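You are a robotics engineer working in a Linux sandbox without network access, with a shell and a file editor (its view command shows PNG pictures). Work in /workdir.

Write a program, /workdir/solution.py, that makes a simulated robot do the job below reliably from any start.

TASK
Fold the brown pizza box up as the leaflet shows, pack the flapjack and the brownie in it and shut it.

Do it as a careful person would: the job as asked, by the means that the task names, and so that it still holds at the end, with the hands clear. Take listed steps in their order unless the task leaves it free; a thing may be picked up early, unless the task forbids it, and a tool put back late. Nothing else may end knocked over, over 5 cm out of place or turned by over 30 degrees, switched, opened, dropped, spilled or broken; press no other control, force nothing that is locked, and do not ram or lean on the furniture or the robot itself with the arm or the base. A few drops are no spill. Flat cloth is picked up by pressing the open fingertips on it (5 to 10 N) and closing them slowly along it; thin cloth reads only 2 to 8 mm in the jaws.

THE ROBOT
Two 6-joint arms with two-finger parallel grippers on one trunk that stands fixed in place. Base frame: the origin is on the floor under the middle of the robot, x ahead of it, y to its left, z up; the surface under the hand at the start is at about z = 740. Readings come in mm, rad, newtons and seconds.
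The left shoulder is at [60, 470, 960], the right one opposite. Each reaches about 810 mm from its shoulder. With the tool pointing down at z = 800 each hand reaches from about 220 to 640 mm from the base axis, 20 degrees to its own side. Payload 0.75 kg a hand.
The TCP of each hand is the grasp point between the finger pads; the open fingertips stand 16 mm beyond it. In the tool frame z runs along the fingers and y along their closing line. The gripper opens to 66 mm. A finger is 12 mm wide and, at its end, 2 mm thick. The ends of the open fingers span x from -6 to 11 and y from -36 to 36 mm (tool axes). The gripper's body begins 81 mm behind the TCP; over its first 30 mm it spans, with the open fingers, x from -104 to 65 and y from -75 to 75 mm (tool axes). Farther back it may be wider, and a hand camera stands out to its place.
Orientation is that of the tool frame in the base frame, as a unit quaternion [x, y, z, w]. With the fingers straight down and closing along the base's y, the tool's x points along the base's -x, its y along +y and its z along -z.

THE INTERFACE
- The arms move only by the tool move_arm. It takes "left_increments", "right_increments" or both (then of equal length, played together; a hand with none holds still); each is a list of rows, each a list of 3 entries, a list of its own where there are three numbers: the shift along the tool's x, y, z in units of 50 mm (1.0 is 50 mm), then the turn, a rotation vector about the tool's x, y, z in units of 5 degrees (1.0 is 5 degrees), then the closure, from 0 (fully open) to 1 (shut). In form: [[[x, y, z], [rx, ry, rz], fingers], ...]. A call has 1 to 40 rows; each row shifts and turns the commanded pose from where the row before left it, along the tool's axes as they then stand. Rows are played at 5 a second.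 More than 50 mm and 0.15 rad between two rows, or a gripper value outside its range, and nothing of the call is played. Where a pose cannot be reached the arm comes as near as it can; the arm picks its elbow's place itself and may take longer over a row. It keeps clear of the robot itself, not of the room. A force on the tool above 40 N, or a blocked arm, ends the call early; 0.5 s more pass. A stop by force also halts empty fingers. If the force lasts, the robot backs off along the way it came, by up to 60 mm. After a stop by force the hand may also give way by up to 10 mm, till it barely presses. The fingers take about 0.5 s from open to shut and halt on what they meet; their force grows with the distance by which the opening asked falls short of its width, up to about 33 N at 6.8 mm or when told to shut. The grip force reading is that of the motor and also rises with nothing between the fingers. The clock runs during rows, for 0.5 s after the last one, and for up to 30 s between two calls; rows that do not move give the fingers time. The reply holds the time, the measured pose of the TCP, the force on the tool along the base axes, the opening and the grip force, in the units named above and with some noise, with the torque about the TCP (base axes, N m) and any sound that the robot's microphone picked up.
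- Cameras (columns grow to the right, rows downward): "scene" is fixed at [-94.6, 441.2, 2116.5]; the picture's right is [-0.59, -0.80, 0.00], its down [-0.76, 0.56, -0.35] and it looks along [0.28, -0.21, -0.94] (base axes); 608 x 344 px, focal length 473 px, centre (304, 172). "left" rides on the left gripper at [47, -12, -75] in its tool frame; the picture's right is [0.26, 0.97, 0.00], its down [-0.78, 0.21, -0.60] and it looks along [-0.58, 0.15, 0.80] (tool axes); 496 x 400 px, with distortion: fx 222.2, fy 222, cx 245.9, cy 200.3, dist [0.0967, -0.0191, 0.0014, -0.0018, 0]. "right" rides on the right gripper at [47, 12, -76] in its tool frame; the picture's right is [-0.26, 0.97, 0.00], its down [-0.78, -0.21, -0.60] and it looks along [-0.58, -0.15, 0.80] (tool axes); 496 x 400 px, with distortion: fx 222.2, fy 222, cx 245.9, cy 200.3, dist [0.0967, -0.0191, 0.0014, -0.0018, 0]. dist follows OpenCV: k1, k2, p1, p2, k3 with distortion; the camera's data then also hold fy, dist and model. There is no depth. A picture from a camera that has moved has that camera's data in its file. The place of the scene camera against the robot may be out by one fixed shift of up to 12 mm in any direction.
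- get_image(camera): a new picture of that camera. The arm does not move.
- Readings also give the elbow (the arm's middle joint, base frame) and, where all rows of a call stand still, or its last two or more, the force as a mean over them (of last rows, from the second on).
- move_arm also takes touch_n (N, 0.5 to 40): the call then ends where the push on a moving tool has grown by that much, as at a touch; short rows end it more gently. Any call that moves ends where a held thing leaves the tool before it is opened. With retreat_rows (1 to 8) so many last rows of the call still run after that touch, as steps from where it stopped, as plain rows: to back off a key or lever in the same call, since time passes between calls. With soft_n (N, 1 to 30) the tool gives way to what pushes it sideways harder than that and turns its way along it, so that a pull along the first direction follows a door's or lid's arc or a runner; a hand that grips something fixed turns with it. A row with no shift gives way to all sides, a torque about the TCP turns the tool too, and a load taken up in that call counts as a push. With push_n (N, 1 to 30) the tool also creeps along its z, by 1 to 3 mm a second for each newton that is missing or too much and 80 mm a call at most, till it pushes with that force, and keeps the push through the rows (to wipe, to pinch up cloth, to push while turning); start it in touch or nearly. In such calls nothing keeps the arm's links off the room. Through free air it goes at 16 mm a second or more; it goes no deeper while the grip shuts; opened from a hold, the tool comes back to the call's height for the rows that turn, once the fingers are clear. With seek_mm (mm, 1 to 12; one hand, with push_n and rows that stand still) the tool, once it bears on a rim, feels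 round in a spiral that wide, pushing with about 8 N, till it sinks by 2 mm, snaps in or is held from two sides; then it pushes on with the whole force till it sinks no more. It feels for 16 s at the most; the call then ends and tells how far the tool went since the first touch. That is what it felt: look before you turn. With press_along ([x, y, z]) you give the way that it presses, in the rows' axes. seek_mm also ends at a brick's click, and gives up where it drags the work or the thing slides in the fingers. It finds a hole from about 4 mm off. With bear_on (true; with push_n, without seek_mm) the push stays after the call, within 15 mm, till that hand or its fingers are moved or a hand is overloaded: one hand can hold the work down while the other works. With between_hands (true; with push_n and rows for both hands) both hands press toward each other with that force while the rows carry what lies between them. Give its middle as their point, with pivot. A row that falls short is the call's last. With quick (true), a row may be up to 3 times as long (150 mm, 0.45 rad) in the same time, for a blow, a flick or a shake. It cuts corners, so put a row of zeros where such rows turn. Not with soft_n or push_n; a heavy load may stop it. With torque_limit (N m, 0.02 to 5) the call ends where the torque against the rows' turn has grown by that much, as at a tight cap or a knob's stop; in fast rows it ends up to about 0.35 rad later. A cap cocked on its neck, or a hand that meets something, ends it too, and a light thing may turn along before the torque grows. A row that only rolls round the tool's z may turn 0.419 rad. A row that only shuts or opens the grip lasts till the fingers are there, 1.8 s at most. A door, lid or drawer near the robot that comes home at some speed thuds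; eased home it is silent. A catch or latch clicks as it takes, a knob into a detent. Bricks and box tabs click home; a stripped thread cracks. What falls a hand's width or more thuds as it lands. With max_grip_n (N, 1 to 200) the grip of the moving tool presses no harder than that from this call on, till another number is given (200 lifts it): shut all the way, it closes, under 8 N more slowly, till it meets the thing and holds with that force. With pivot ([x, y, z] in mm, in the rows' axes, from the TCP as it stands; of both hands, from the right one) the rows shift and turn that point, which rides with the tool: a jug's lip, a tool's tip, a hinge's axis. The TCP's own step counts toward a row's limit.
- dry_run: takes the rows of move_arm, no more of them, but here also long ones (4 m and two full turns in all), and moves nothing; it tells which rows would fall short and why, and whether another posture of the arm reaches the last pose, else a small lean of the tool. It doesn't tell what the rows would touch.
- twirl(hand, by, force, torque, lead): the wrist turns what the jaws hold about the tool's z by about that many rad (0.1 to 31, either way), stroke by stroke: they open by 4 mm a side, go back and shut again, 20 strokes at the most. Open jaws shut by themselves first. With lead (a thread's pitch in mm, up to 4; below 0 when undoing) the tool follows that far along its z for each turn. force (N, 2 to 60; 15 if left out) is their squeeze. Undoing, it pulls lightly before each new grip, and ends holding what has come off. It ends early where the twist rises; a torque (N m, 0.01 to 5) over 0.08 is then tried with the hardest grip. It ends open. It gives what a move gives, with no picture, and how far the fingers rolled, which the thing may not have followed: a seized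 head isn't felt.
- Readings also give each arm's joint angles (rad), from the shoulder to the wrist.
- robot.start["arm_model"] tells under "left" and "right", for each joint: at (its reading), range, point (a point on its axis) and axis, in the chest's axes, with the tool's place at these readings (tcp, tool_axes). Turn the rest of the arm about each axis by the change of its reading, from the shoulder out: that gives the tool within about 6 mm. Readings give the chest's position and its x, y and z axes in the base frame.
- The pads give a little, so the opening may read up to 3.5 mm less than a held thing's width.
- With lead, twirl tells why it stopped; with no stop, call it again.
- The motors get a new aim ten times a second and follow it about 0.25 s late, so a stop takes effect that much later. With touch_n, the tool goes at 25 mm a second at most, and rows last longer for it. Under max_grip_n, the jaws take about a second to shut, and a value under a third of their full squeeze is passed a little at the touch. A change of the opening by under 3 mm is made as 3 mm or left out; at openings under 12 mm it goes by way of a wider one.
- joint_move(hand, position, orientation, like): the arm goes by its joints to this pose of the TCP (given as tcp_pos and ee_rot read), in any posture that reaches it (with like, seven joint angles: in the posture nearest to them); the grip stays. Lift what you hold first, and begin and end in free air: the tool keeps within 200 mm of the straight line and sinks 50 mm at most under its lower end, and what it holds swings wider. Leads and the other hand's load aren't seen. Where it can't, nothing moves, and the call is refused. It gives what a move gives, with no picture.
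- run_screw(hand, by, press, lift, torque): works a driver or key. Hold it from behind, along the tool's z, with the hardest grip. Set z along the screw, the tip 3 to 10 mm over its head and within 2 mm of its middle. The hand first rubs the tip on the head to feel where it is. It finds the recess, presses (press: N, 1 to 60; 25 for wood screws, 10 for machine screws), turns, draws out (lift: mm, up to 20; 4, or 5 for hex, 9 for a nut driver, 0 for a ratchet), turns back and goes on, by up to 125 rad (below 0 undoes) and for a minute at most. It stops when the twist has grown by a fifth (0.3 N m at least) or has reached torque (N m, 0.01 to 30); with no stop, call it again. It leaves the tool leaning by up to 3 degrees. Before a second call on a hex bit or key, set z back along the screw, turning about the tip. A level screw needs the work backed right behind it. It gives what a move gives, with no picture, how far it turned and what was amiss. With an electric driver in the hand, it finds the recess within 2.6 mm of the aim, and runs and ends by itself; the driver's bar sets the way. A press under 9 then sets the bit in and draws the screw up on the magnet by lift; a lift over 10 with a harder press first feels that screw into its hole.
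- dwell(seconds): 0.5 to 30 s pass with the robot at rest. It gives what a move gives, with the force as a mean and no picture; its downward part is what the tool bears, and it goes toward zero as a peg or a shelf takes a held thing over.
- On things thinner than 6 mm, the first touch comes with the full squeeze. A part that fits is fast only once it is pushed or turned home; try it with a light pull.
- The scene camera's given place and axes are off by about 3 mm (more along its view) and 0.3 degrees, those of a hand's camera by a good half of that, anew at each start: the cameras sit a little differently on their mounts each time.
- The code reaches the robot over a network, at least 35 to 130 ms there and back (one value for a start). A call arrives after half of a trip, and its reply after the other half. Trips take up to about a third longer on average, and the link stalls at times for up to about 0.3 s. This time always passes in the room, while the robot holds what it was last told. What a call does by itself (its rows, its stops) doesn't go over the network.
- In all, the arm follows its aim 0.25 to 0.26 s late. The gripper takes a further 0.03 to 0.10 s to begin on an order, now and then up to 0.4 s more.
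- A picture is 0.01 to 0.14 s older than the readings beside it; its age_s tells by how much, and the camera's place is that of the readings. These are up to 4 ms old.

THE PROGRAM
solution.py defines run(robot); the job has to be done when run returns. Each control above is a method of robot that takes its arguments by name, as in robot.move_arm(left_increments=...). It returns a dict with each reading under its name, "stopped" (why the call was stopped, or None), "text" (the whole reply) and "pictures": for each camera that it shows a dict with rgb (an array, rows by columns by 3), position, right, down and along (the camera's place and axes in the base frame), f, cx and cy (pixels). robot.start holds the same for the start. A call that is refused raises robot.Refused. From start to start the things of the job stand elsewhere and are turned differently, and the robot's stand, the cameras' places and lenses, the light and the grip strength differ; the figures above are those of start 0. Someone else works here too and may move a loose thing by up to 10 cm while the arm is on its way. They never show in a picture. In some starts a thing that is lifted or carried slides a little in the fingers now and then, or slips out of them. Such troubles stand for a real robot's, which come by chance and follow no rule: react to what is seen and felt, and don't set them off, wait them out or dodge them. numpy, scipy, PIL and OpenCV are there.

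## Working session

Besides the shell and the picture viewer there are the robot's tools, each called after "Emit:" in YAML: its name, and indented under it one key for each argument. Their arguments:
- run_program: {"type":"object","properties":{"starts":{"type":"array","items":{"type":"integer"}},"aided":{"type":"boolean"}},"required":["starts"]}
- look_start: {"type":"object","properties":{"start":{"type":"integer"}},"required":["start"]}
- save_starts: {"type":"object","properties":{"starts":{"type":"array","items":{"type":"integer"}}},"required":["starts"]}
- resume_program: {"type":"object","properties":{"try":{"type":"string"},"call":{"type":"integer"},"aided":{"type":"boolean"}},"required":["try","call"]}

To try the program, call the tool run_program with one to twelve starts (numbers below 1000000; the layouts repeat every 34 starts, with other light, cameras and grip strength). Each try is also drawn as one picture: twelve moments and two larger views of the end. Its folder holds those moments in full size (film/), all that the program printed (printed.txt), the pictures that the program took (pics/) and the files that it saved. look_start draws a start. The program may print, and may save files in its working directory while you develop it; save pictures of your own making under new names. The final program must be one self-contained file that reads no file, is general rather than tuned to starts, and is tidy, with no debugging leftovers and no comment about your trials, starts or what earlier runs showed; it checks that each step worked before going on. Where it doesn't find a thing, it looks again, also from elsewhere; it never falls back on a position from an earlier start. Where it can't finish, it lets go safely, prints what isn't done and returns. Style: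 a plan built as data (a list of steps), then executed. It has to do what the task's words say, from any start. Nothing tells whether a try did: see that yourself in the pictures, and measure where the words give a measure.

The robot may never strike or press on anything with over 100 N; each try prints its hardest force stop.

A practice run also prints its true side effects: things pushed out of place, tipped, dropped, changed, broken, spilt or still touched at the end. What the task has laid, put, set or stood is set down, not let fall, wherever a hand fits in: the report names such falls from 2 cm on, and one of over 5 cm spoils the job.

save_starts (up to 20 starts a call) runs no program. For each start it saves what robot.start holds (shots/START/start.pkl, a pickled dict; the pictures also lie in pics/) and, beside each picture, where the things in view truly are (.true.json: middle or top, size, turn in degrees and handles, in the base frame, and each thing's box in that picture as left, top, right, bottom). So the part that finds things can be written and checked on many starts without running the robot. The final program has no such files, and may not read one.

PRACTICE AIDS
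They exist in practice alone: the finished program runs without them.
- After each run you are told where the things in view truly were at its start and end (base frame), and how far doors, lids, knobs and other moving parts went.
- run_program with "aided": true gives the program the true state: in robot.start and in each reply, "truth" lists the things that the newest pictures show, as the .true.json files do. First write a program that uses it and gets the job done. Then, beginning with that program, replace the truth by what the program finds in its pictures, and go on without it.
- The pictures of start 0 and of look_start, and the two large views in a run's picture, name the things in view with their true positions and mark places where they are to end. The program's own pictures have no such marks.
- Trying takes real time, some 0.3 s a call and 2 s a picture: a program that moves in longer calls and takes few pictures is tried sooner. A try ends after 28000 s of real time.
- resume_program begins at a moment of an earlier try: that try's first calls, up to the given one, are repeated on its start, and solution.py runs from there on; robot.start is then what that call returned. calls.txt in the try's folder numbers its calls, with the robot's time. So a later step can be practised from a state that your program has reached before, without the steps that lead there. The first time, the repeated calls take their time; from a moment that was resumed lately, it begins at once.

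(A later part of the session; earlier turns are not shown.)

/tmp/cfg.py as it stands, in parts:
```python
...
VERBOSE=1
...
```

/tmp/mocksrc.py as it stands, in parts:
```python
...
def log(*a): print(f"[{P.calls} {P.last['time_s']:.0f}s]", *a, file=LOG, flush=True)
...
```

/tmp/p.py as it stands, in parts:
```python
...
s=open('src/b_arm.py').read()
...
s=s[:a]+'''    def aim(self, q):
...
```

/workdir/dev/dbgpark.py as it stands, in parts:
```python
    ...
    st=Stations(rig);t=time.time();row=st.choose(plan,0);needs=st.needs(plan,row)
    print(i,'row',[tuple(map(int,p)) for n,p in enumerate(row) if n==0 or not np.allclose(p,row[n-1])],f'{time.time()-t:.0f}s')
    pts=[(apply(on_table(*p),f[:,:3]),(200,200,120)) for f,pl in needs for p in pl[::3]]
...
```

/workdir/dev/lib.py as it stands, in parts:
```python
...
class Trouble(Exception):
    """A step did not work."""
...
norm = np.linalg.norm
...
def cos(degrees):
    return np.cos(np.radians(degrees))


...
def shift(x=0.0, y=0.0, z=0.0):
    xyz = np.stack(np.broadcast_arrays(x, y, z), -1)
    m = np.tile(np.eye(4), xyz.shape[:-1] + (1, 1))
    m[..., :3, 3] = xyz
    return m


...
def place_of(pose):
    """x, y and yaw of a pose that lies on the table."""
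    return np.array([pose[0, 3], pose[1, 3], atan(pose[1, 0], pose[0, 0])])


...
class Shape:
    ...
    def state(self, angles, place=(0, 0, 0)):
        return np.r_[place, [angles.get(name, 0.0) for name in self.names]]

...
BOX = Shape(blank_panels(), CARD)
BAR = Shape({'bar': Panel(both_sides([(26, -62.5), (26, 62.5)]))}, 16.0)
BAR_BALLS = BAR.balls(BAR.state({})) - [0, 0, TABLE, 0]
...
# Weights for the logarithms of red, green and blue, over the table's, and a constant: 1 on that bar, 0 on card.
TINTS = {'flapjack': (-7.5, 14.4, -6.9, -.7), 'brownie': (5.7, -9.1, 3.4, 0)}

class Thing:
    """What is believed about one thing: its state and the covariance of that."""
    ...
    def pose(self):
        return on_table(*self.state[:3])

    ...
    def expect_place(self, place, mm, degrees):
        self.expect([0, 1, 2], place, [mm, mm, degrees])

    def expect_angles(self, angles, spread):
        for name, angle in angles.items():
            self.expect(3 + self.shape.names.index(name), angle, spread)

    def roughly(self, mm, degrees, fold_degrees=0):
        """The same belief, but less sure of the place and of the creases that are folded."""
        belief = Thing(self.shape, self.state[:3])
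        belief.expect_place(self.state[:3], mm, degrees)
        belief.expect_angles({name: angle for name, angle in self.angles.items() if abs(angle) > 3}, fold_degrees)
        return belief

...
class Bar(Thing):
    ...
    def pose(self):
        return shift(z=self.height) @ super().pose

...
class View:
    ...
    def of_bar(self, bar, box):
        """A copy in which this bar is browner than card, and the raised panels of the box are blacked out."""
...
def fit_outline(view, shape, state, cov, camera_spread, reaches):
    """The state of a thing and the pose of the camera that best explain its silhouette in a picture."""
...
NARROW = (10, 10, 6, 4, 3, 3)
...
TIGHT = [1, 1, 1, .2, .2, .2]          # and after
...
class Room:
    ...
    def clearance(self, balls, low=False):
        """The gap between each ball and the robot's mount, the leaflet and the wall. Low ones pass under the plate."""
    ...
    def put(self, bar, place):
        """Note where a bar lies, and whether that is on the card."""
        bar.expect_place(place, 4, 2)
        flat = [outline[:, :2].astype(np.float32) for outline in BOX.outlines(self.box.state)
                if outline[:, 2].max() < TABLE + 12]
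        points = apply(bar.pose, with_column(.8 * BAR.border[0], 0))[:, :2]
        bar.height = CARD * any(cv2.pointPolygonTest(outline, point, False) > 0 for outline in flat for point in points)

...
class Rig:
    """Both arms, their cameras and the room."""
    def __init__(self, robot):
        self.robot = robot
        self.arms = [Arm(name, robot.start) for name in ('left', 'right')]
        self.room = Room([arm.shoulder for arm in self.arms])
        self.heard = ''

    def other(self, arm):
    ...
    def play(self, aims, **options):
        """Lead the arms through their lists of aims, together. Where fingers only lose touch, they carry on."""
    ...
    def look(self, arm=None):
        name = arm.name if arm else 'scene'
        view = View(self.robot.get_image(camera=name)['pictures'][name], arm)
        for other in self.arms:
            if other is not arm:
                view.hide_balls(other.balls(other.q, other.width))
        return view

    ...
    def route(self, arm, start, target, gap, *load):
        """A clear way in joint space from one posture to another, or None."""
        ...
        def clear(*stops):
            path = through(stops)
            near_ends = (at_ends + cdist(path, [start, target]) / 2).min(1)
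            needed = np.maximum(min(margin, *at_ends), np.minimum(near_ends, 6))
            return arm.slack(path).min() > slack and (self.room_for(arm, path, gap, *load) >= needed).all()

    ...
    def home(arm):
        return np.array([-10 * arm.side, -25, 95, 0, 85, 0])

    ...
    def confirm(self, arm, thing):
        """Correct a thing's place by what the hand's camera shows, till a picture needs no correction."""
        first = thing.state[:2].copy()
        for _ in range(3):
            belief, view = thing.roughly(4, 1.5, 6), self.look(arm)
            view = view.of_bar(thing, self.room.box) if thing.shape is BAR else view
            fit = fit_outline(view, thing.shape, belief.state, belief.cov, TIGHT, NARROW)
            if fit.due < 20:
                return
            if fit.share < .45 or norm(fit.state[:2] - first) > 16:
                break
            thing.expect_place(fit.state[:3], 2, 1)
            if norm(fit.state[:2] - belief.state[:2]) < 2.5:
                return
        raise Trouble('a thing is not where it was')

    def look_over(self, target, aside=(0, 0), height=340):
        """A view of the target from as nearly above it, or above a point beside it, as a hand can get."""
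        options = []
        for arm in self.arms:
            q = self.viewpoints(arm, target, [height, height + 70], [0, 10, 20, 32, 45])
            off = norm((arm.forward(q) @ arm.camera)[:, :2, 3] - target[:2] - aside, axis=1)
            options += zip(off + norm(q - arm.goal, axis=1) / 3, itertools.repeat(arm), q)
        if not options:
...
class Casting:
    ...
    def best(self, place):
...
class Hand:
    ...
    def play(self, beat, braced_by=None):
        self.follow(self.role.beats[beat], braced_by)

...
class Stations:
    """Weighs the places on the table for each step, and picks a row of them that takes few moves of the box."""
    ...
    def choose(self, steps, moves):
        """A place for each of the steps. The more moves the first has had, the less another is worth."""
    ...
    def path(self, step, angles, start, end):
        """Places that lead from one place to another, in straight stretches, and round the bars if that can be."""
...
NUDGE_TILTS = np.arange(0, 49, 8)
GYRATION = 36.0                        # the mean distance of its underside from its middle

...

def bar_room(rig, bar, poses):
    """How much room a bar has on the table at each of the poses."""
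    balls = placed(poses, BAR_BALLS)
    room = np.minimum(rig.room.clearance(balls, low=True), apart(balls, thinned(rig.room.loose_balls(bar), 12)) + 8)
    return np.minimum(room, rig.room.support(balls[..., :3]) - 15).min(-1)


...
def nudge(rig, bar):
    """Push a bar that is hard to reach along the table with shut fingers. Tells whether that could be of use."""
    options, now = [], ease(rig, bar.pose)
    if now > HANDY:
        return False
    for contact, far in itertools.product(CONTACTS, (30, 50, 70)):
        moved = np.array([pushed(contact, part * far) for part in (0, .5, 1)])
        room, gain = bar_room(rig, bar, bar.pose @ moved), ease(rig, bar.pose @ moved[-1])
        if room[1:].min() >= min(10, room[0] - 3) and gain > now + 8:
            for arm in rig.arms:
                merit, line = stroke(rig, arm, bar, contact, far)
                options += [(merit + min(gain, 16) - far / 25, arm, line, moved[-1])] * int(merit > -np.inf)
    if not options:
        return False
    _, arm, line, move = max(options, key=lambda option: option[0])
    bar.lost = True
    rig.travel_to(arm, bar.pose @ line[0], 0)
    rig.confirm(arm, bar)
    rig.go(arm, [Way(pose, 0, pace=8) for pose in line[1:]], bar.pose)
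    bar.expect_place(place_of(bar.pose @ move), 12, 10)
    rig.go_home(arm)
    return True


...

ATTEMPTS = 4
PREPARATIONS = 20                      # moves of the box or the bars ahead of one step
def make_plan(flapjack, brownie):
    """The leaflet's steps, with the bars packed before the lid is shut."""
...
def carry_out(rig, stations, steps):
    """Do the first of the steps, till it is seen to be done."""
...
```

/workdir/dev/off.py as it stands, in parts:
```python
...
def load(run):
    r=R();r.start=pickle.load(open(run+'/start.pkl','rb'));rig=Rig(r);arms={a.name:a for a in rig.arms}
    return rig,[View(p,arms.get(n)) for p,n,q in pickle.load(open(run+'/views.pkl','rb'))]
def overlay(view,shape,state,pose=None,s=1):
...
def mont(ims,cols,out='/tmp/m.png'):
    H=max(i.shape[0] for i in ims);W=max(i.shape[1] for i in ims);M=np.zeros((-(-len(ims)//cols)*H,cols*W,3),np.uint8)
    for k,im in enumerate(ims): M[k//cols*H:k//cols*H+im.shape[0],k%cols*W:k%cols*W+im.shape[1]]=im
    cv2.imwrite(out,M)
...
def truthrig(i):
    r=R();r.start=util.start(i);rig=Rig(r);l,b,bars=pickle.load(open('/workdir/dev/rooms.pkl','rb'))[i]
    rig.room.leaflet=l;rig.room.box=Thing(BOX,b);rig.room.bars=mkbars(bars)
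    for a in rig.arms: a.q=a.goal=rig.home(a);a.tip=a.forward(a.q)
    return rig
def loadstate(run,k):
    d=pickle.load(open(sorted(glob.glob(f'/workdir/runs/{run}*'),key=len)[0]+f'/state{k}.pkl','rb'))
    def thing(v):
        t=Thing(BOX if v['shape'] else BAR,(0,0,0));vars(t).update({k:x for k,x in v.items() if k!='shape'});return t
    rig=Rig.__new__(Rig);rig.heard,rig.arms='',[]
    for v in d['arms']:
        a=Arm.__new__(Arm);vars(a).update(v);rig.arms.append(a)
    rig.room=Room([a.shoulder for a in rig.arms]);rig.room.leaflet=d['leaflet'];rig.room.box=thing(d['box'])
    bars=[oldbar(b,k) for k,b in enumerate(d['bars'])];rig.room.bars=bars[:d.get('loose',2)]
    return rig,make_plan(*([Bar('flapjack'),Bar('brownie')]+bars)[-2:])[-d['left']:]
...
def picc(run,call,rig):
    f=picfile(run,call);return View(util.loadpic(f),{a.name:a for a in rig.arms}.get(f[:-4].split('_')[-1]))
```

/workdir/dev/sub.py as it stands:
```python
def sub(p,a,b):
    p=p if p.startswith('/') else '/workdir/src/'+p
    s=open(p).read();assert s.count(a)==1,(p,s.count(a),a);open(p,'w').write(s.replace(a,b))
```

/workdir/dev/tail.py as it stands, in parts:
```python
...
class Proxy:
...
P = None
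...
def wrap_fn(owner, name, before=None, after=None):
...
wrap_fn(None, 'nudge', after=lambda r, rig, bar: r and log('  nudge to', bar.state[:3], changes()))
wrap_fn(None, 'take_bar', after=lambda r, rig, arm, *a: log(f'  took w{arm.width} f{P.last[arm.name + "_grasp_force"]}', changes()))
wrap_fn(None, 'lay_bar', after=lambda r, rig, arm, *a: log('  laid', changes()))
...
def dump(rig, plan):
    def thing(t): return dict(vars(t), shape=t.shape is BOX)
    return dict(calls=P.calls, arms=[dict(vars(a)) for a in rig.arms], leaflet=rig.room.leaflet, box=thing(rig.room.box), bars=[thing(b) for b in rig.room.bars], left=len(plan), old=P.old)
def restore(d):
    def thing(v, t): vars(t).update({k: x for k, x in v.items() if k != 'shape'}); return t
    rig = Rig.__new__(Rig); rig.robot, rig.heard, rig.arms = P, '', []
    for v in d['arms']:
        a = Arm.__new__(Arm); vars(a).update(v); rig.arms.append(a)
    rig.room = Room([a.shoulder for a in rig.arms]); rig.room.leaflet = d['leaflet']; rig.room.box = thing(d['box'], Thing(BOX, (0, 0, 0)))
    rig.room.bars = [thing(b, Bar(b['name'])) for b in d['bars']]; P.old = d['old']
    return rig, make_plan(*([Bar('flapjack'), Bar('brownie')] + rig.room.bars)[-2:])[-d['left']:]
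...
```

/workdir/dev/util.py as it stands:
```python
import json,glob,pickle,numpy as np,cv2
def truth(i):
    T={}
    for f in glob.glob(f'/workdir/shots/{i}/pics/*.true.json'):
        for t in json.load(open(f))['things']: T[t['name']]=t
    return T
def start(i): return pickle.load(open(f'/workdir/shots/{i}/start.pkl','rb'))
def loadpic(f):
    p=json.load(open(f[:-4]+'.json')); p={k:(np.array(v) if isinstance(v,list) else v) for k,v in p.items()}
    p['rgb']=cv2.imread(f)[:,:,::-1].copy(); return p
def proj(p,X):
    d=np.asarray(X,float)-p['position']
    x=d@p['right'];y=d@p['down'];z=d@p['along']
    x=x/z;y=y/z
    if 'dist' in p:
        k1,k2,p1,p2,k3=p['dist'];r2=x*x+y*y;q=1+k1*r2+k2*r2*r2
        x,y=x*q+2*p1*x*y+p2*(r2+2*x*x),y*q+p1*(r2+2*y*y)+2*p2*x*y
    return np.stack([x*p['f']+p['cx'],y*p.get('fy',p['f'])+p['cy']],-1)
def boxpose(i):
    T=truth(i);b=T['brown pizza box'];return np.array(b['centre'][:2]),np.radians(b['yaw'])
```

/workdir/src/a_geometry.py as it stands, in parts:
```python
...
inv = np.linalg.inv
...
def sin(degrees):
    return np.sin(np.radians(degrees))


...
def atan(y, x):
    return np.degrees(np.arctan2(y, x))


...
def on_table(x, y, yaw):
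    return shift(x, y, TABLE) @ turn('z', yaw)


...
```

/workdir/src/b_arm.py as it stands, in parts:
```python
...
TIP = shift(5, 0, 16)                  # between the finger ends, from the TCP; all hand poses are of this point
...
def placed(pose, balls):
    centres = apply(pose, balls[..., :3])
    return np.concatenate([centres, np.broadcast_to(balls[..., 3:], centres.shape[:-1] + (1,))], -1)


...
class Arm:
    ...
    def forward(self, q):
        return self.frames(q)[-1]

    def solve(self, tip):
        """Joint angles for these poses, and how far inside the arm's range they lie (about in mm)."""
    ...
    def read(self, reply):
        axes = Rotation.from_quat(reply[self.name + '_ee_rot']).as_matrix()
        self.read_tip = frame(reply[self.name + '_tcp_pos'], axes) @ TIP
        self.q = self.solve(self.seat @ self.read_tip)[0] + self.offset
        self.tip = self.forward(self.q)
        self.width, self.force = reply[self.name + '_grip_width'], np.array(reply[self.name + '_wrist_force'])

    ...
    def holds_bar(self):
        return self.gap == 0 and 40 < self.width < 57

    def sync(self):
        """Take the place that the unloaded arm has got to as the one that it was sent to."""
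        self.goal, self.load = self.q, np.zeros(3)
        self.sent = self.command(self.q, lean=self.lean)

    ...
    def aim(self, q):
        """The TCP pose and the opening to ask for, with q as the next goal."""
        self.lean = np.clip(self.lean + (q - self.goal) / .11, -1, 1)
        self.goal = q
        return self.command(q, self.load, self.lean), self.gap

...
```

```bash
cd /workdir; cat > /tmp/t.py <<'E'
from off import *
import re,os
rows=[]
for d in sorted(glob.glob('runs/07[078]_start*')):
    run=d[5:];L=open(d+'/log.txt').read().splitlines()
    if not os.path.exists(d+'/state1.pkl'): continue
    rig,_=loadstate(run,0);rig.room.box.state[:2]=(2000,2000);rig.room.box.state[3:]=0
    for i,l in enumerate(L):
        if 'took' in l or 'TROUBLE in take_bar' in l:
            j=max(k for k in range(i) if 'confirm' in L[k]);c=int(L[j][1:].split()[0])
            m=re.search(r'confirm \[([^\]]*)\]',L[j])
            if not m: continue
            place=np.array(m[1].split(),float);v=picc(run,c,rig);best=None
            for name in TINTS:
                b=Bar(name);b.expect_place(place,.01,.01)
                f=fit_outline(v.of_bar(b,rig.room.box),BAR,b.state,b.cov,[6,6,8,.5,.5,2],NARROW)
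                if best is None or f.hits>best[0].hits: best=f,name
            f=best[0];tip=inv(on_table(*place))@f.camera@inv(v.arm.camera);tip0=inv(on_table(*place))@v.pose@inv(v.arm.camera)
            nxt=' '.join(L[i:i+1]);bad='left the tool' in nxt or 'f0.1' in l
            tilt=atan(tip[1,2],-tip[2,2]);nom=22+4+5*sin(abs(tilt))
            w=re.search(r'w([\d.]+) f([\d.]+)',l)
            if place[1]>650 or bad: print(run,c,v.arm.name[0],place,'tilt %.0f'%tilt,'read dz %.1f'%(tip0[2,3]-nom),'seen dz %.1f'%(tip[2,3]-nom),'x %.1f y %.1f'%tuple(tip[:2,3]),f'{f.hits}/{f.due}',w and w[0],'SLIP'*bad)
            else: rows.append((tip0[2,3]-nom,tip[2,3]-nom))
print(np.mean(rows,0),np.std(rows,0),np.percentile(rows,[5,95],axis=0),len(rows))
E
./py /tmp/t.py
```

```text
070_start41 422 l [230. 739.  59.] tilt -30 read dz -1.9 seen dz -0.6 x 2.8 y 0.7 42/44 w50.6 f4.1 
070_start41 443 l [288. 802.  60.] tilt 0 read dz -2.0 seen dz -1.0 x 1.7 y -3.4 38/38 w47.1 f2.3 
070_start42 447 l [260. 680.  -0.] tilt -30 read dz -1.3 seen dz 1.0 x 1.5 y 2.3 66/66 w50.4 f4.1 
070_start44 385 l [199. 742.  59.] tilt -30 read dz 0.2 seen dz 2.8 x 2.8 y -1.4 42/42 w51.1 f2.6 
070_start44 405 l [ 199.  835. -121.] tilt 10 read dz -0.3 seen dz 2.1 x -4.6 y 0.2 38/38 w45.2 f4.5 
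070_start45 493 l [253. 802. -90.] tilt -10 read dz -0.3 seen dz 1.6 x -1.8 y 5.8 39/39 w46.8 f3.3 
077_start50 492 l [621. 651.  29.] tilt -10 read dz -5.7 seen dz -4.1 x -1.8 y 1.9 37/37 w46.2 f3.0 
077_start52 438 l [254. 779. -61.] tilt -21 read dz -2.8 seen dz -3.0 x 4.2 y 17.3 47/47 w46.9 f3.3 
077_start52 462 l [281. 778. -68.] tilt -20 read dz 0.1 seen dz 0.2 x 0.1 y 20.4 39/39 w44.6 f5.7 
077_start55 413 l [261. 741.  29.] tilt -10 read dz -1.3 seen dz 0.4 x -0.2 y -0.4 45/49 None SLIP
077_start55 436 l [261. 741.  28.] tilt -10 read dz -1.9 seen dz 0.4 x -0.7 y 2.1 42/45 w50.2 f4.4 
077_start56 39 r [ 406. -269.   58.] tilt 10 read dz -0.3 seen dz 0.6 x 1.3 y -21.1 49/49 None SLIP
077_start57 407 l [261. 742.  59.] tilt -30 read dz -0.2 seen dz -1.2 x -1.4 y -5.5 44/44 w51.1 f2.7 
077_start57 427 l [265. 826.  59.] tilt -20 read dz 0.5 seen dz 0.2 x 1.8 y -5.8 42/42 w44.4 f5.3 
077_start59 428 l [198. 738.  60.] tilt -30 read dz -1.1 seen dz -0.9 x 0.1 y 1.9 38/38 w50.3 f4.6 
077_start59 447 l [257. 802.  59.] tilt -10 read dz -1.1 seen dz -0.7 x -0.9 y -3.6 37/38 None SLIP
077_start59 471 l [255. 800.  58.] tilt -10 read dz -0.4 seen dz 0.3 x -1.0 y -2.2 37/37 w47.2 f2.8 
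077_start61 436 l [196. 803. -90.] tilt -10 read dz -1.2 seen dz 2.3 x -2.3 y -17.4 38/38 w50.9 f3.2 
077_start61 458 l [202. 923. -60.] tilt 0 read dz 0.5 seen dz 5.2 x -4.9 y 2.4 38/38 None SLIP
078_start65 403 l [204. 740.  30.] tilt -20 read dz -0.1 seen dz -0.5 x 1.3 y -3.6 37/37 w50.1 f4.3 
078_start65 422 l [261. 803.  29.] tilt 0 read dz -1.6 seen dz -0.8 x 3.0 y -6.1 37/37 w40.2 f0.1 SLIP
078_start65 446 l [256. 801.  27.] tilt -10 read dz -1.4 seen dz -1.8 x 2.9 y -6.7 39/39 w46.7 f3.5 
078_start66 430 l [234. 785.   6.] tilt -0 read dz -0.2 seen dz 2.9 x 1.5 y -3.3 41/42 w46.8 f3.6 
078_start69 419 l [293. 679.   0.] tilt -10 read dz -0.6 seen dz 0.4 x 0.3 y -3.0 57/57 w51.2 f2.7 
078_start75 434 l [230. 771.  60.] tilt -20 read dz -2.0 seen dz -1.5 x -1.0 y -2.5 45/45 w50.5 f3.5 
078_start75 455 l [315. 857.  90.] tilt -0 read dz 0.9 seen dz 1.3 x 0.1 y -2.3 38/39 w47.4 f3.0 
078_start79 424 l [201. 739.  -0.] tilt -20 read dz -0.1 seen dz 1.0 x 4.3 y -3.8 66/66 w51.0 f2.8 
078_start79 445 l [255. 860. -90.] tilt -0 read dz -0.5 seen dz 0.9 x -0.5 y 2.8 38/38 w47.3 f2.9 
078_start81 412 l [289. 776.  60.] tilt -20 read dz 0.4 seen dz 1.7 x 3.1 y -0.0 41/41 w50.8 f2.7 
078_start81 433 l [203. 895.  90.] tilt 0 read dz -1.0 seen dz 3.0 x 2.7 y 0.4 37/37 None SLIP
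078_start81 458 l [205. 901.  84.] tilt -10 read dz 1.5 seen dz 5.5 x 5.6 y 0.9 37/38 w45.1 f4.8 
078_start81 483 l [232. 847.  79.] tilt -0 read dz 0.9 seen dz 4.7 x 3.8 y -1.1 38/38 w45.3 f4.0 
078_start83 413 l [293. 741.  59.] tilt -21 read dz 1.2 seen dz 2.4 x -0.1 y -5.6 41/41 w50.4 f4.9 
[-1.5 -0. ] [1.9 2.2] [[-5.4 -3.7]
 [ 1.   2.9]] 103
```

```bash
cd /workdir; cat > /tmp/t.py <<'E'
from off import *
ims=[]
rig,_=loadstate('078_start81',0);b=rig.room.bars[0];v=picc('078_start81',35,rig);vb=v.of_bar(b,rig.room.box);bl=b.roughly(4,1.5,6)
f=fit_outline(vb,BAR,bl.state,bl.cov,TIGHT,NARROW);print(f.hits,f.due,f.state,b.state);ims.append(overlay(vb,BAR,f.state,f.camera))
ims.append(cv2.cvtColor(np.clip((vb.brown+.05)*800,0,255).astype(np.uint8),cv2.COLOR_GRAY2BGR))
rig,_=loadstate('078_start75',14);b=rig.room.box;bl=b.roughly(4,1.5,6)
for c in (475,481):
    v=picc('078_start75',c,rig);f=fit_outline(v,BOX,bl.state,bl.cov,TIGHT,NARROW);print(f.hits,f.due,f.state,b.state);ims.append(overlay(v,BOX,f.state,f.camera))
mont(ims,2)
E
./py /tmp/t.py
```

```text
0 26 [552.  -53.6  35.8   0. ] [552.  -53.6  35.8   0. ]
0 0 [403.3  94.5  20.6   0.   89.   55.  101.7  24.7   0.   64.5  90.   90.3  91.7  90.   87.9  92.6  94.9  90. ] [403.3  94.5  20.6  -0.   89.   55.  101.7  24.7   0.   64.5  90.   90.3  91.7  90.   87.9  92.6  94.9  90. ]
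0 0 [403.3  94.5  20.6   0.   89.   55.  101.7  24.7   0.   64.5  90.   90.3  91.7  90.   87.9  92.6  94.9  90. ] [403.3  94.5  20.6  -0.   89.   55.  101.7  24.7   0.   64.5  90.   90.3  91.7  90.   87.9  92.6  94.9  90. ]
```

View /tmp/m.png

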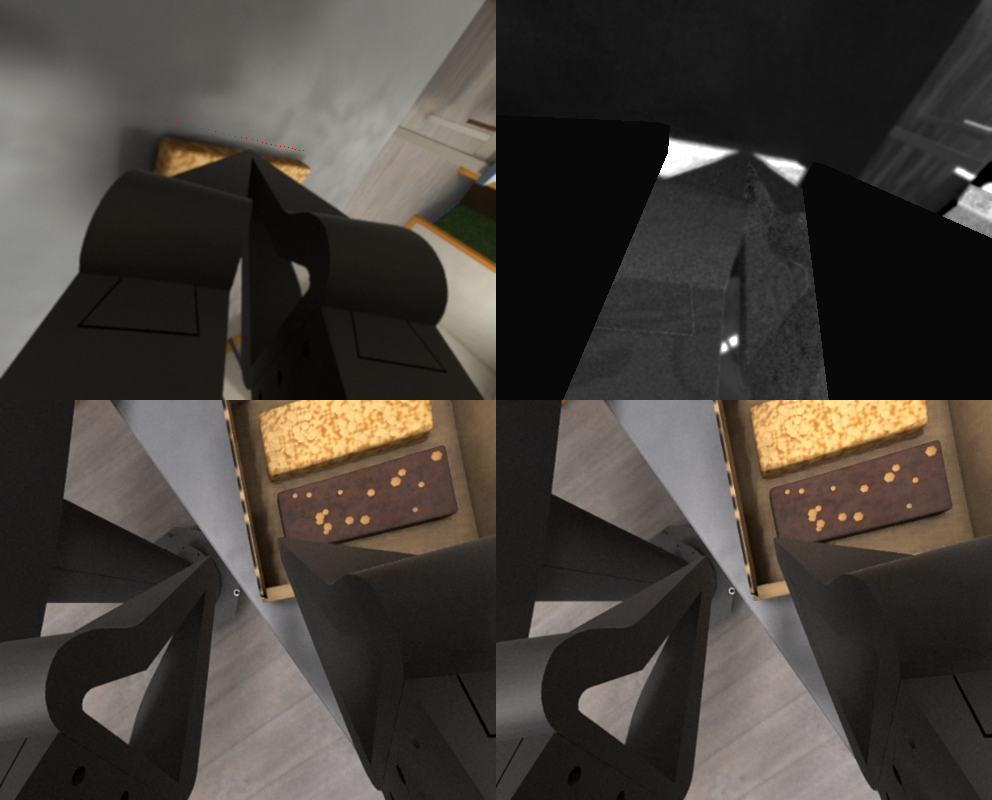

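```bash
cd /workdir; cat > /tmp/e.py <<'E'
from sub import sub
sub('e_rig.py', '''        """Correct a thing's place by what the hand's camera shows, till a picture needs no correction."""
        first = thing.state[:2].copy()
        for _ in range(3):
            belief, view = thing.roughly(4, 1.5, 6), self.look(arm)
            view = view.of_bar(thing, self.room.box) if thing.shape is BAR else view
            fit = fit_outline(view, thing.shape, belief.state, belief.cov, TIGHT, NARROW)
            if fit.due < 20:
                return
            if fit.share < .45 or norm(fit.state[:2] - first) > 16:
                break
            thing.expect_place(fit.state[:3], 2, 1)
            if norm(fit.state[:2] - belief.state[:2]) < 2.5:
                return
        raise Trouble('a thing is not where it was')
''', '''        """Correct a thing's place by what the hand's camera shows, till a picture needs no correction.

        A view that has raised a doubt before, about a place where the thing was then found after all, is a poor one.
        """
        first = thing.state[:3].copy()
        for _ in range(3):
            belief, view = thing.roughly(4, 1.5, 6), self.look(arm)
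            view = view.of_bar(thing, self.room.box) if thing.shape is BAR else view
            fit = fit_outline(view, thing.shape, belief.state, belief.cov, TIGHT, NARROW)
            if fit.due < 20:
                return
            if fit.share < .45 or norm((fit.state[:3] - first)[:2]) > 16:
                break
            thing.expect_place(fit.state[:3], 2, 1)
            if norm(fit.state[:2] - belief.state[:2]) < 2.5:
                return
        thing.expect_place(first, 4, 2)
        doubt = np.r_[first, arm.q / 2]
        if all(norm(doubt - earlier) > 8 for earlier in self.doubts):
            self.doubts.append(doubt)
            raise Trouble('a thing is not where it was')
''')
sub('e_rig.py', "        self.heard = ''\n", "        self.heard, self.doubts = '', []\n")
sub('b_arm.py', "40 < self.width < 57", "42 < self.width < 57")
sub('k_bars.py', "GYRATION = 36.0                        # the mean distance of its underside from its middle", "GYRATION = 56.0                        # how far from its middle the friction under a bar acts")
sub('k_bars.py', "(30, 50, 70)):", "(30, 50, 70, 90)):")
sub('l_run.py', "ATTEMPTS = 4", "ATTEMPTS = 6")
E
./py /tmp/e.py; sed -i "s/rig.robot, rig.heard, rig.arms = P, '', \[\]/rig.robot, rig.heard, rig.arms, rig.doubts = P, '', [], []/" dev/tail.py; sed -i "s/rig.heard,rig.arms='',\[\]/rig.heard,rig.arms,rig.doubts='',[],[]/" dev/off.py
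cat >> dev/tail.py <<'E'
wrap_fn(None, 'check_bar', before=lambda arm: VERBOSE and log(f'    bar w{arm.width} f{P.last[arm.name + "_grasp_force"]}'))
E
cat > dev/stress.py <<'E'
"""stress.py layout trials [first seed]: the planner on an ideal robot, with bars that are moved, slip and are nudged badly"""
import sys,os,types,time,pickle,util,io,contextlib,numpy as np
i,N=int(sys.argv[1]),int(sys.argv[2]);S0=int(sys.argv[3]) if len(sys.argv)>3 else 0
m=types.ModuleType('sol');sys.modules['sol']=m;G=m.__dict__;exec(open(os.environ.get('SRC','/workdir/dev/lib.py')).read(),G)
globals().update({k:v for k,v in G.items() if not k.startswith('__')})
np.set_printoptions(precision=0,suppress=True,linewidth=200)
class Mock:
    start=util.start(i);soft=False;Refused=KeyError
    def reply(s):
        r={'stopped':None,'text':''}
        for a in s.rig.arms:
            p=a.forward(a.goal)@inv(TIP)
            r.update({a.name+'_tcp_pos':p[:3,3],a.name+'_ee_rot':Rotation.from_matrix(p[:3,:3]).as_quat(),a.name+'_grip_width':(51 if s.soft else 1.8) if a.gap==0 else a.gap,a.name+'_wrist_force':[0,0,0],a.name+'_grasp_force':0})
        return r
    def move_arm(s,max_grip_n=None,**kw):
        if max_grip_n: s.soft=max_grip_n<10
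        return s.reply()
    def dwell(s,seconds): return s.reply()
LOG=[]
def log(*a): LOG.append(' '.join(map(str,a)))
def free(rig,bar,place): return G['bar_room'](rig,bar,on_table(*place))>3 and min(norm(np.r_[place[:2],750]-a.shoulder) for a in rig.arms)<760 and rig.room.clearance(placed(on_table(*place),BAR_BALLS)).min()>15
def confirm(rig,arm,thing):
    if thing.shape is BAR and thing.name==T['moved'] :
        T['n']-=1
        if T['n']==0:
            for _ in range(50):
                a=rnd.uniform(0,360);p=thing.state[:3]+np.r_[rnd.uniform(40,100)*np.array([cos(a),sin(a)]),rnd.uniform(-25,25)]
                if free(rig,thing,p): rig.room.put(thing,p);log('  moved',thing.name,p);raise Trouble('moved')
def seek_bar(rig,bar):
    rig.room.put(bar,bar.state[:3]+rnd.normal(size=3)*([5,5,6] if bar.cov[0,0]>100 else [1.5,1.5,1]));bar.lost=False;log('  seek',bar.name,bar.state[:3])
def inspect(rig,guesses,*a,**k):
    box=rig.room.box;box.expect_angles(guesses[0],1);box.expect_place(box.state[:3]+rnd.normal(size=3)*[3,3,1.2],1,1)
def find_bar(views,room,bar): bar.lost=False
G.update(seek_bar=seek_bar,inspect=inspect,find_bar=find_bar);Rig.confirm=confirm;Rig.look_over=lambda *a,**k:None
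for cls in (Crease,Ear,RaiseFront,RollFront,RaiseLid,Shut):
    cls.perform=lambda s,rig,*h:setattr(s,'ok',True);cls.done=lambda s,rig:getattr(s,'ok',False)
def wrapf(owner,name,after):
    f=getattr(owner,name) if owner else G[name]
    def g(*a,**k): r=f(*a,**k);after(r,*a);return r
    setattr(owner,name,g) if owner else G.__setitem__(name,g)
wrapf(None,'park',lambda r,rig,bar,*a:log('  park' if r else '  cannot',bar.name,bar.state[:3],bar.handed_on))
wrapf(None,'nudge',lambda r,rig,bar:r and log('  nudge',bar.name,bar.state[:3]))
wrapf(Slide,'along',lambda r,s,rig,path:log('  slide',rig.room.box.state[:3]))
lay=G['lay_bar']
def lay_bar(rig,arm,bar,grip,target,height):
    T['slip']-=1
    if T['slip']==0:
        path=rig.route(arm,arm.goal,arm.solve(shift(z=height)@target@grip)[0],0,bar,grip)
        if path is not None:
            q=path[rnd.integers(len(path))];p=place_of(arm.forward(q)@inv(grip))
            if G['bar_room'](rig,bar,on_table(*p))>0:
                rig.play({arm:[arm.aim(q)]});M.soft=False;arm.width=0;log('  slip',p);raise Trouble('slip')
            log('  (slip would land on something)',p)
    lay(rig,arm,bar,grip,target,height)
G['lay_bar']=lay_bar
known=None
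for seed in range(S0,S0+N):
    rnd=np.random.default_rng([i,seed]);T=dict(moved=rnd.choice(['flapjack','brownie','brownie']),n=rnd.choice([1,1,1,2,3,4,6]),slip=rnd.choice([0,0,1,2,3,4]))
    M=Mock();rig=M.rig=Rig(M);l,b,places=pickle.load(open('/workdir/dev/rooms.pkl','rb'))[i];LOG.clear();t=time.time()
    for a in rig.arms: a.q=a.goal=rig.home(a);a.tip=a.forward(a.q);a.sync()
    rig.room.leaflet=l;rig.room.box=Thing(BOX,b);rig.room.bars=[Bar(n) for n in TINTS]
    for bar,p in zip(rig.room.bars,places): rig.room.put(bar,p+rnd.normal(size=3)*[4,4,1])
    plan=make_plan(*rig.room.bars);steps=list(plan);st=Stations(rig);out=io.StringIO();res='done'
    cache=f'/tmp/known{i}.pkl'
    if known is None and os.path.exists(cache): known=pickle.load(open(cache,'rb'))
    if known: st.known={(s,None):k for s,k in zip(steps,known)}
    else:
        st.choose(plan,0);known=[st.known[s,None] for s in steps];pickle.dump(known,open(cache,'wb'))
    try:
        with contextlib.redirect_stdout(out):
            while plan: log('==',plan[0].title);carry_out(rig,st,plan);plan.pop(0)
    except Trouble as e: res='FAIL '+str(e)
    L='\n'.join(LOG);os.makedirs('/tmp/stress',exist_ok=True);open(f'/tmp/stress/{i}_{seed}.txt','w').write(L+'\n'+out.getvalue())
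    tr=[x.split(': ')[-1] for x in out.getvalue().splitlines() if not x.endswith(('moved','slip'))]
    print(i,seed,res,f'{time.time()-t:.0f}s',*(f'{k[0]}{L.count("  "+k+" ")}' for k in('slide','park','nudge')),len(tr),set(tr) or '',flush=True)
E
dev/b.sh; cp dev/lib.py /tmp/stresslib.py; cat > dev/stressall.sh <<'E'
#!/bin/bash
# stressall.sh trials seed0 layouts...
cd /workdir; N=$1; S=$2; shift; shift; cp dev/lib.py /tmp/stresslib.py; : > /tmp/stress.txt
printf '%s\n' "$@" | SRC=/tmp/stresslib.py OMP_NUM_THREADS=1 OPENBLAS_NUM_THREADS=1 xargs -P2 -n1 sh -c "./py dev/stress.py \$0 $N $S >> /tmp/stress.txt 2>&1"
E
chmod +x dev/stressall.sh; rm -f /tmp/known*.pkl; time dev/stressall.sh 4 0 4 10; cat /tmp/stress.txt
```

```text
10 0 done 80s s7 p3 n0 0 
4 0 done 87s s9 p3 n0 0 
10 1 FAIL could not pack the brownie 39s s8 p2 n1 6 {'no place on the table to pack the brownie'}
4 1 done 39s s10 p4 n0 0 
10 2 done 41s s9 p3 n1 0 
4 2 done 37s s9 p1 n1 0 
10 3 done 30s s6 p2 n0 0 
4 3 done 39s s10 p3 n0 0 
real	3m22.062s
user	6m25.295s
sys	0m2.339s
```

```bash
cd /workdir; (dev/stressall.sh 5 0 1 7 8 9 11 13 15 21 23 25 27 31 32 > /dev/null 2>&1; echo finished) ; cat /tmp/stress.txt | awk '$3!="done" || $8>0'; wc -l /tmp/stress.txt
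```

```text
Still running in the background as job /tmp/bash_jobs.1000/d59dbc61af59 (pid 14952).
```

```bash
cd /workdir; wc -l /tmp/stress.txt; awk '$3!="done" || $8>0' /tmp/stress.txt; cat /tmp/stress/10_1.txt | grep -v "^== fold in\|slide" | cut -c1-100 | head -40
```

```text
65 /tmp/stress.txt
9 0 FAIL could not fold up the left wall 87s s1 p2 n0 6 {'a bar is in the way'}
8 1 FAIL could not pack the brownie 33s s9 p2 n1 5 {'no place on the table to pack the brownie'}
9 1 FAIL could not fold up the left wall 49s s1 p2 n0 6 {'a bar is in the way'}
9 3 FAIL could not fold up the left wall 47s s1 p1 n0 6 {'a bar is in the way'}
13 1 FAIL could not pack the brownie 39s s9 p1 n1 6 {'no place on the table to pack the brownie'}
21 2 FAIL could not pack the brownie 26s s8 p1 n0 5 {'no place on the table to pack the brownie'}
23 4 FAIL could not fold up the right wing 37s s5 p1 n1 6 {'a bar is in the way'}
27 4 FAIL could not pack the brownie 31s s8 p1 n0 6 {'no place on the table to pack the brownie'}
== fold up the right wall
  seek flapjack [ 473. -125.   71.]
  seek brownie [564.  19.  88.]
  park flapjack [410. -40.  60.] True
  park flapjack [230. 770.  60.] False
  moved brownie [635.  23.  78.]
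  seek brownie [634.  23.  78.]
  cannot brownie [634.  23.  78.] False
  cannot brownie [634.  23.  78.] False
  nudge brownie [652.  68.  46.]
  seek brownie [653.  64.  41.]
== fold up the left wall
== fold up the front wall
== roll the inner wall over and lock it
== fold up the right wing
== fold up the left wing
== fold up the flap
== raise the lid
== pack the flapjack
== pack the brownie
  cannot brownie [653.  64.  41.] False
  cannot brownie [653.  64.  41.] False
  cannot brownie [653.  64.  41.] False
  cannot brownie [653.  64.  41.] False
  cannot brownie [653.  64.  41.] False
  cannot brownie [653.  64.  41.] False
fold up the right wall: moved
pack the brownie: no place on the table to pack the brownie
pack the brownie: no place on the table to pack the brownie
pack the brownie: no place on the table to pack the brownie
pack the brownie: no place on the table to pack the brownie
pack the brownie: no place on the table to pack the brownie
pack the brownie: no place on the table to pack the brownie
```

```bash
cd /workdir; for f in 9_0 9_1 9_3 8_1 13_1 21_2 27_4 23_4; do echo "## $f"; grep -v "^== fold in\|^== r\|^== fold up the \(left wing\|flap\|front\)\|: " /tmp/stress/$f.txt | uniq | cut -c1-70 | tr -s ' ' | tr '\n' ';' | sed 's/\. / /g; s/\.\]/]/g; s/\[ /[/g; s/False//g; s/flapjack/F/g; s/brownie/B/g; s/fold up the //g'; echo; done
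```

```text
## 9_0
== right wall; seek F [258 -36 -151]; seek B [439 -43 -49]; cannot F [258 -36 -151] ; park B [560 -160 -30] ; cannot F [258 -36 -151] ; cannot B [560 -160 -30] ; park F [620 290 150] ; cannot F [620 290 150] ; slide [380 150 55]; cannot F [620 290 150] ;== left wall; cannot F [620 290 150] ;
## 9_1
== right wall; seek F [268 -29 -150]; seek B [449 -35 -55]; cannot F [268 -29 -150] ; slip [500 -85 -44]; seek B [501 -83 -49]; cannot F [268 -29 -150] ; park B [560 -160 -30] ; cannot F [268 -29 -150] ; cannot B [560 -160 -30] ; park F [620 290 150] ; cannot F [620 290 150] ; slide [380 150 55]; cannot F [620 290 150] ;== left wall; cannot F [620 290 150] ;
## 9_3
== right wall; seek F [266 -29 -152]; seek B [440 -47 -53]; cannot F [266 -29 -152] ; moved B [484 -69 -39]; seek B [484 -72 -40]; cannot F [266 -29 -152] ; park B [500 -160 -90] ; cannot F [266 -29 -152] ; cannot B [500 -160 -90] ; cannot F [266 -29 -152] ; cannot B [500 -160 -90] ; cannot F [266 -29 -152] ; cannot B [500 -160 -90] ; slide [440 120 47]; cannot F [266 -29 -152] ; cannot B [500 -160 -90] ;== left wall; cannot F [266 -29 -152] ; cannot B [500 -160 -90] ; cannot F [266 -29 -152] ; cannot B [500 -160 -90] ; cannot F [266 -29 -152] ; cannot B [500 -160 -90] ; cannot F [266 -29 -152] ; cannot B [500 -160 -90] ; cannot F [266 -29 -152] ; cannot B [500 -160 -90] ; cannot F [266 -29 -152] ; cannot B [500 -160 -90] ;
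## 8_1
== right wall; seek F [461 -112 170]; seek B [634 107 41]; park F [410 -40 180] True; park F [290 710 180] ; slide [300 210 59];== left wall; slide [454 31 31]; slide [480 0 27]; slide [380 0 3]; slide [460 0 27];== right wing; slide [657 -75 73]; slide [700 -90 83]; slide [498 -1 40]; slide [360 60 11];== pack the F;== pack the B; moved B [647 69 32]; nudge B [610 36 63]; seek B [606 32 56]; cannot B [606 32 56] ;
## 13_1
== right wall; seek F [544 -54 35]; seek B [624 120 -1]; cannot F [544 -54 35] ; nudge F [493 20 35]; seek F [483 14 32]; park F [260 740 30] ; cannot B [624 120 -1] ; moved B [697 137 -24]; seek B [698 138 -25]; slide [380 180 62];== left wall; slide [485 49 34]; slide [500 30 30]; slide [380 180 46]; slide [420 60 30];== right wing; slide [500 210 158]; slide [540 0 54]; slide [400 90 14];== pack the F; slip [360 457 -127]; slide [440 30 38];== pack the B; cannot B [698 138 -25] ;
## 21_2
== right wall; seek F [530 -33 -163]; seek B [671 217 168]; park F [260 740 -150] ; slide [380 120 21];== left wall; slide [480 30 21]; slide [380 180 53]; slide [420 60 29];== right wing; slide [618 9 75]; slide [700 -30 85]; slide [603 9 64]; slide [360 90 13];== pack the F;== pack the B; moved B [731 234 174]; cannot B [731 234 174] ;
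## 27_4
== right wall; seek F [483 4 100]; seek B [574 157 -43]; park F [170 770 90] ; moved B [663 184 -20]; seek B [666 185 -22]; cannot B [666 185 -22] ; slide [400 150 54];== left wall; slide [468 49 27]; slide [440 -30 -2]; slide [440 0 30];== right wing; slide [560 0 62]; slide [640 0 70]; slide [560 0 62]; slide [400 90 14];== pack the F;== pack the B; cannot B [666 185 -22] ;
## 23_4
== right wall; seek F [428 -42 65]; seek B [561 -37 170]; park F [260 770 60] ; moved B [645 -49 184]; seek B [645 -52 185]; cannot B [645 -52 185] ; nudge B [637 37 -175]; seek B [636 25 -180]; cannot B [636 25 -180] ; slide [300 210 65]; cannot B [636 25 -180] ; slide [360 150 57]; cannot B [636 25 -180] ;== left wall; cannot B [636 25 -180] ; slide [430 19 22]; cannot B [636 25 -180] ; slide [400 -30 9]; cannot B [636 25 -180] ; slide [420 0 33]; cannot B [636 25 -180] ;== right wing; cannot B [636 25 -180] ;
```

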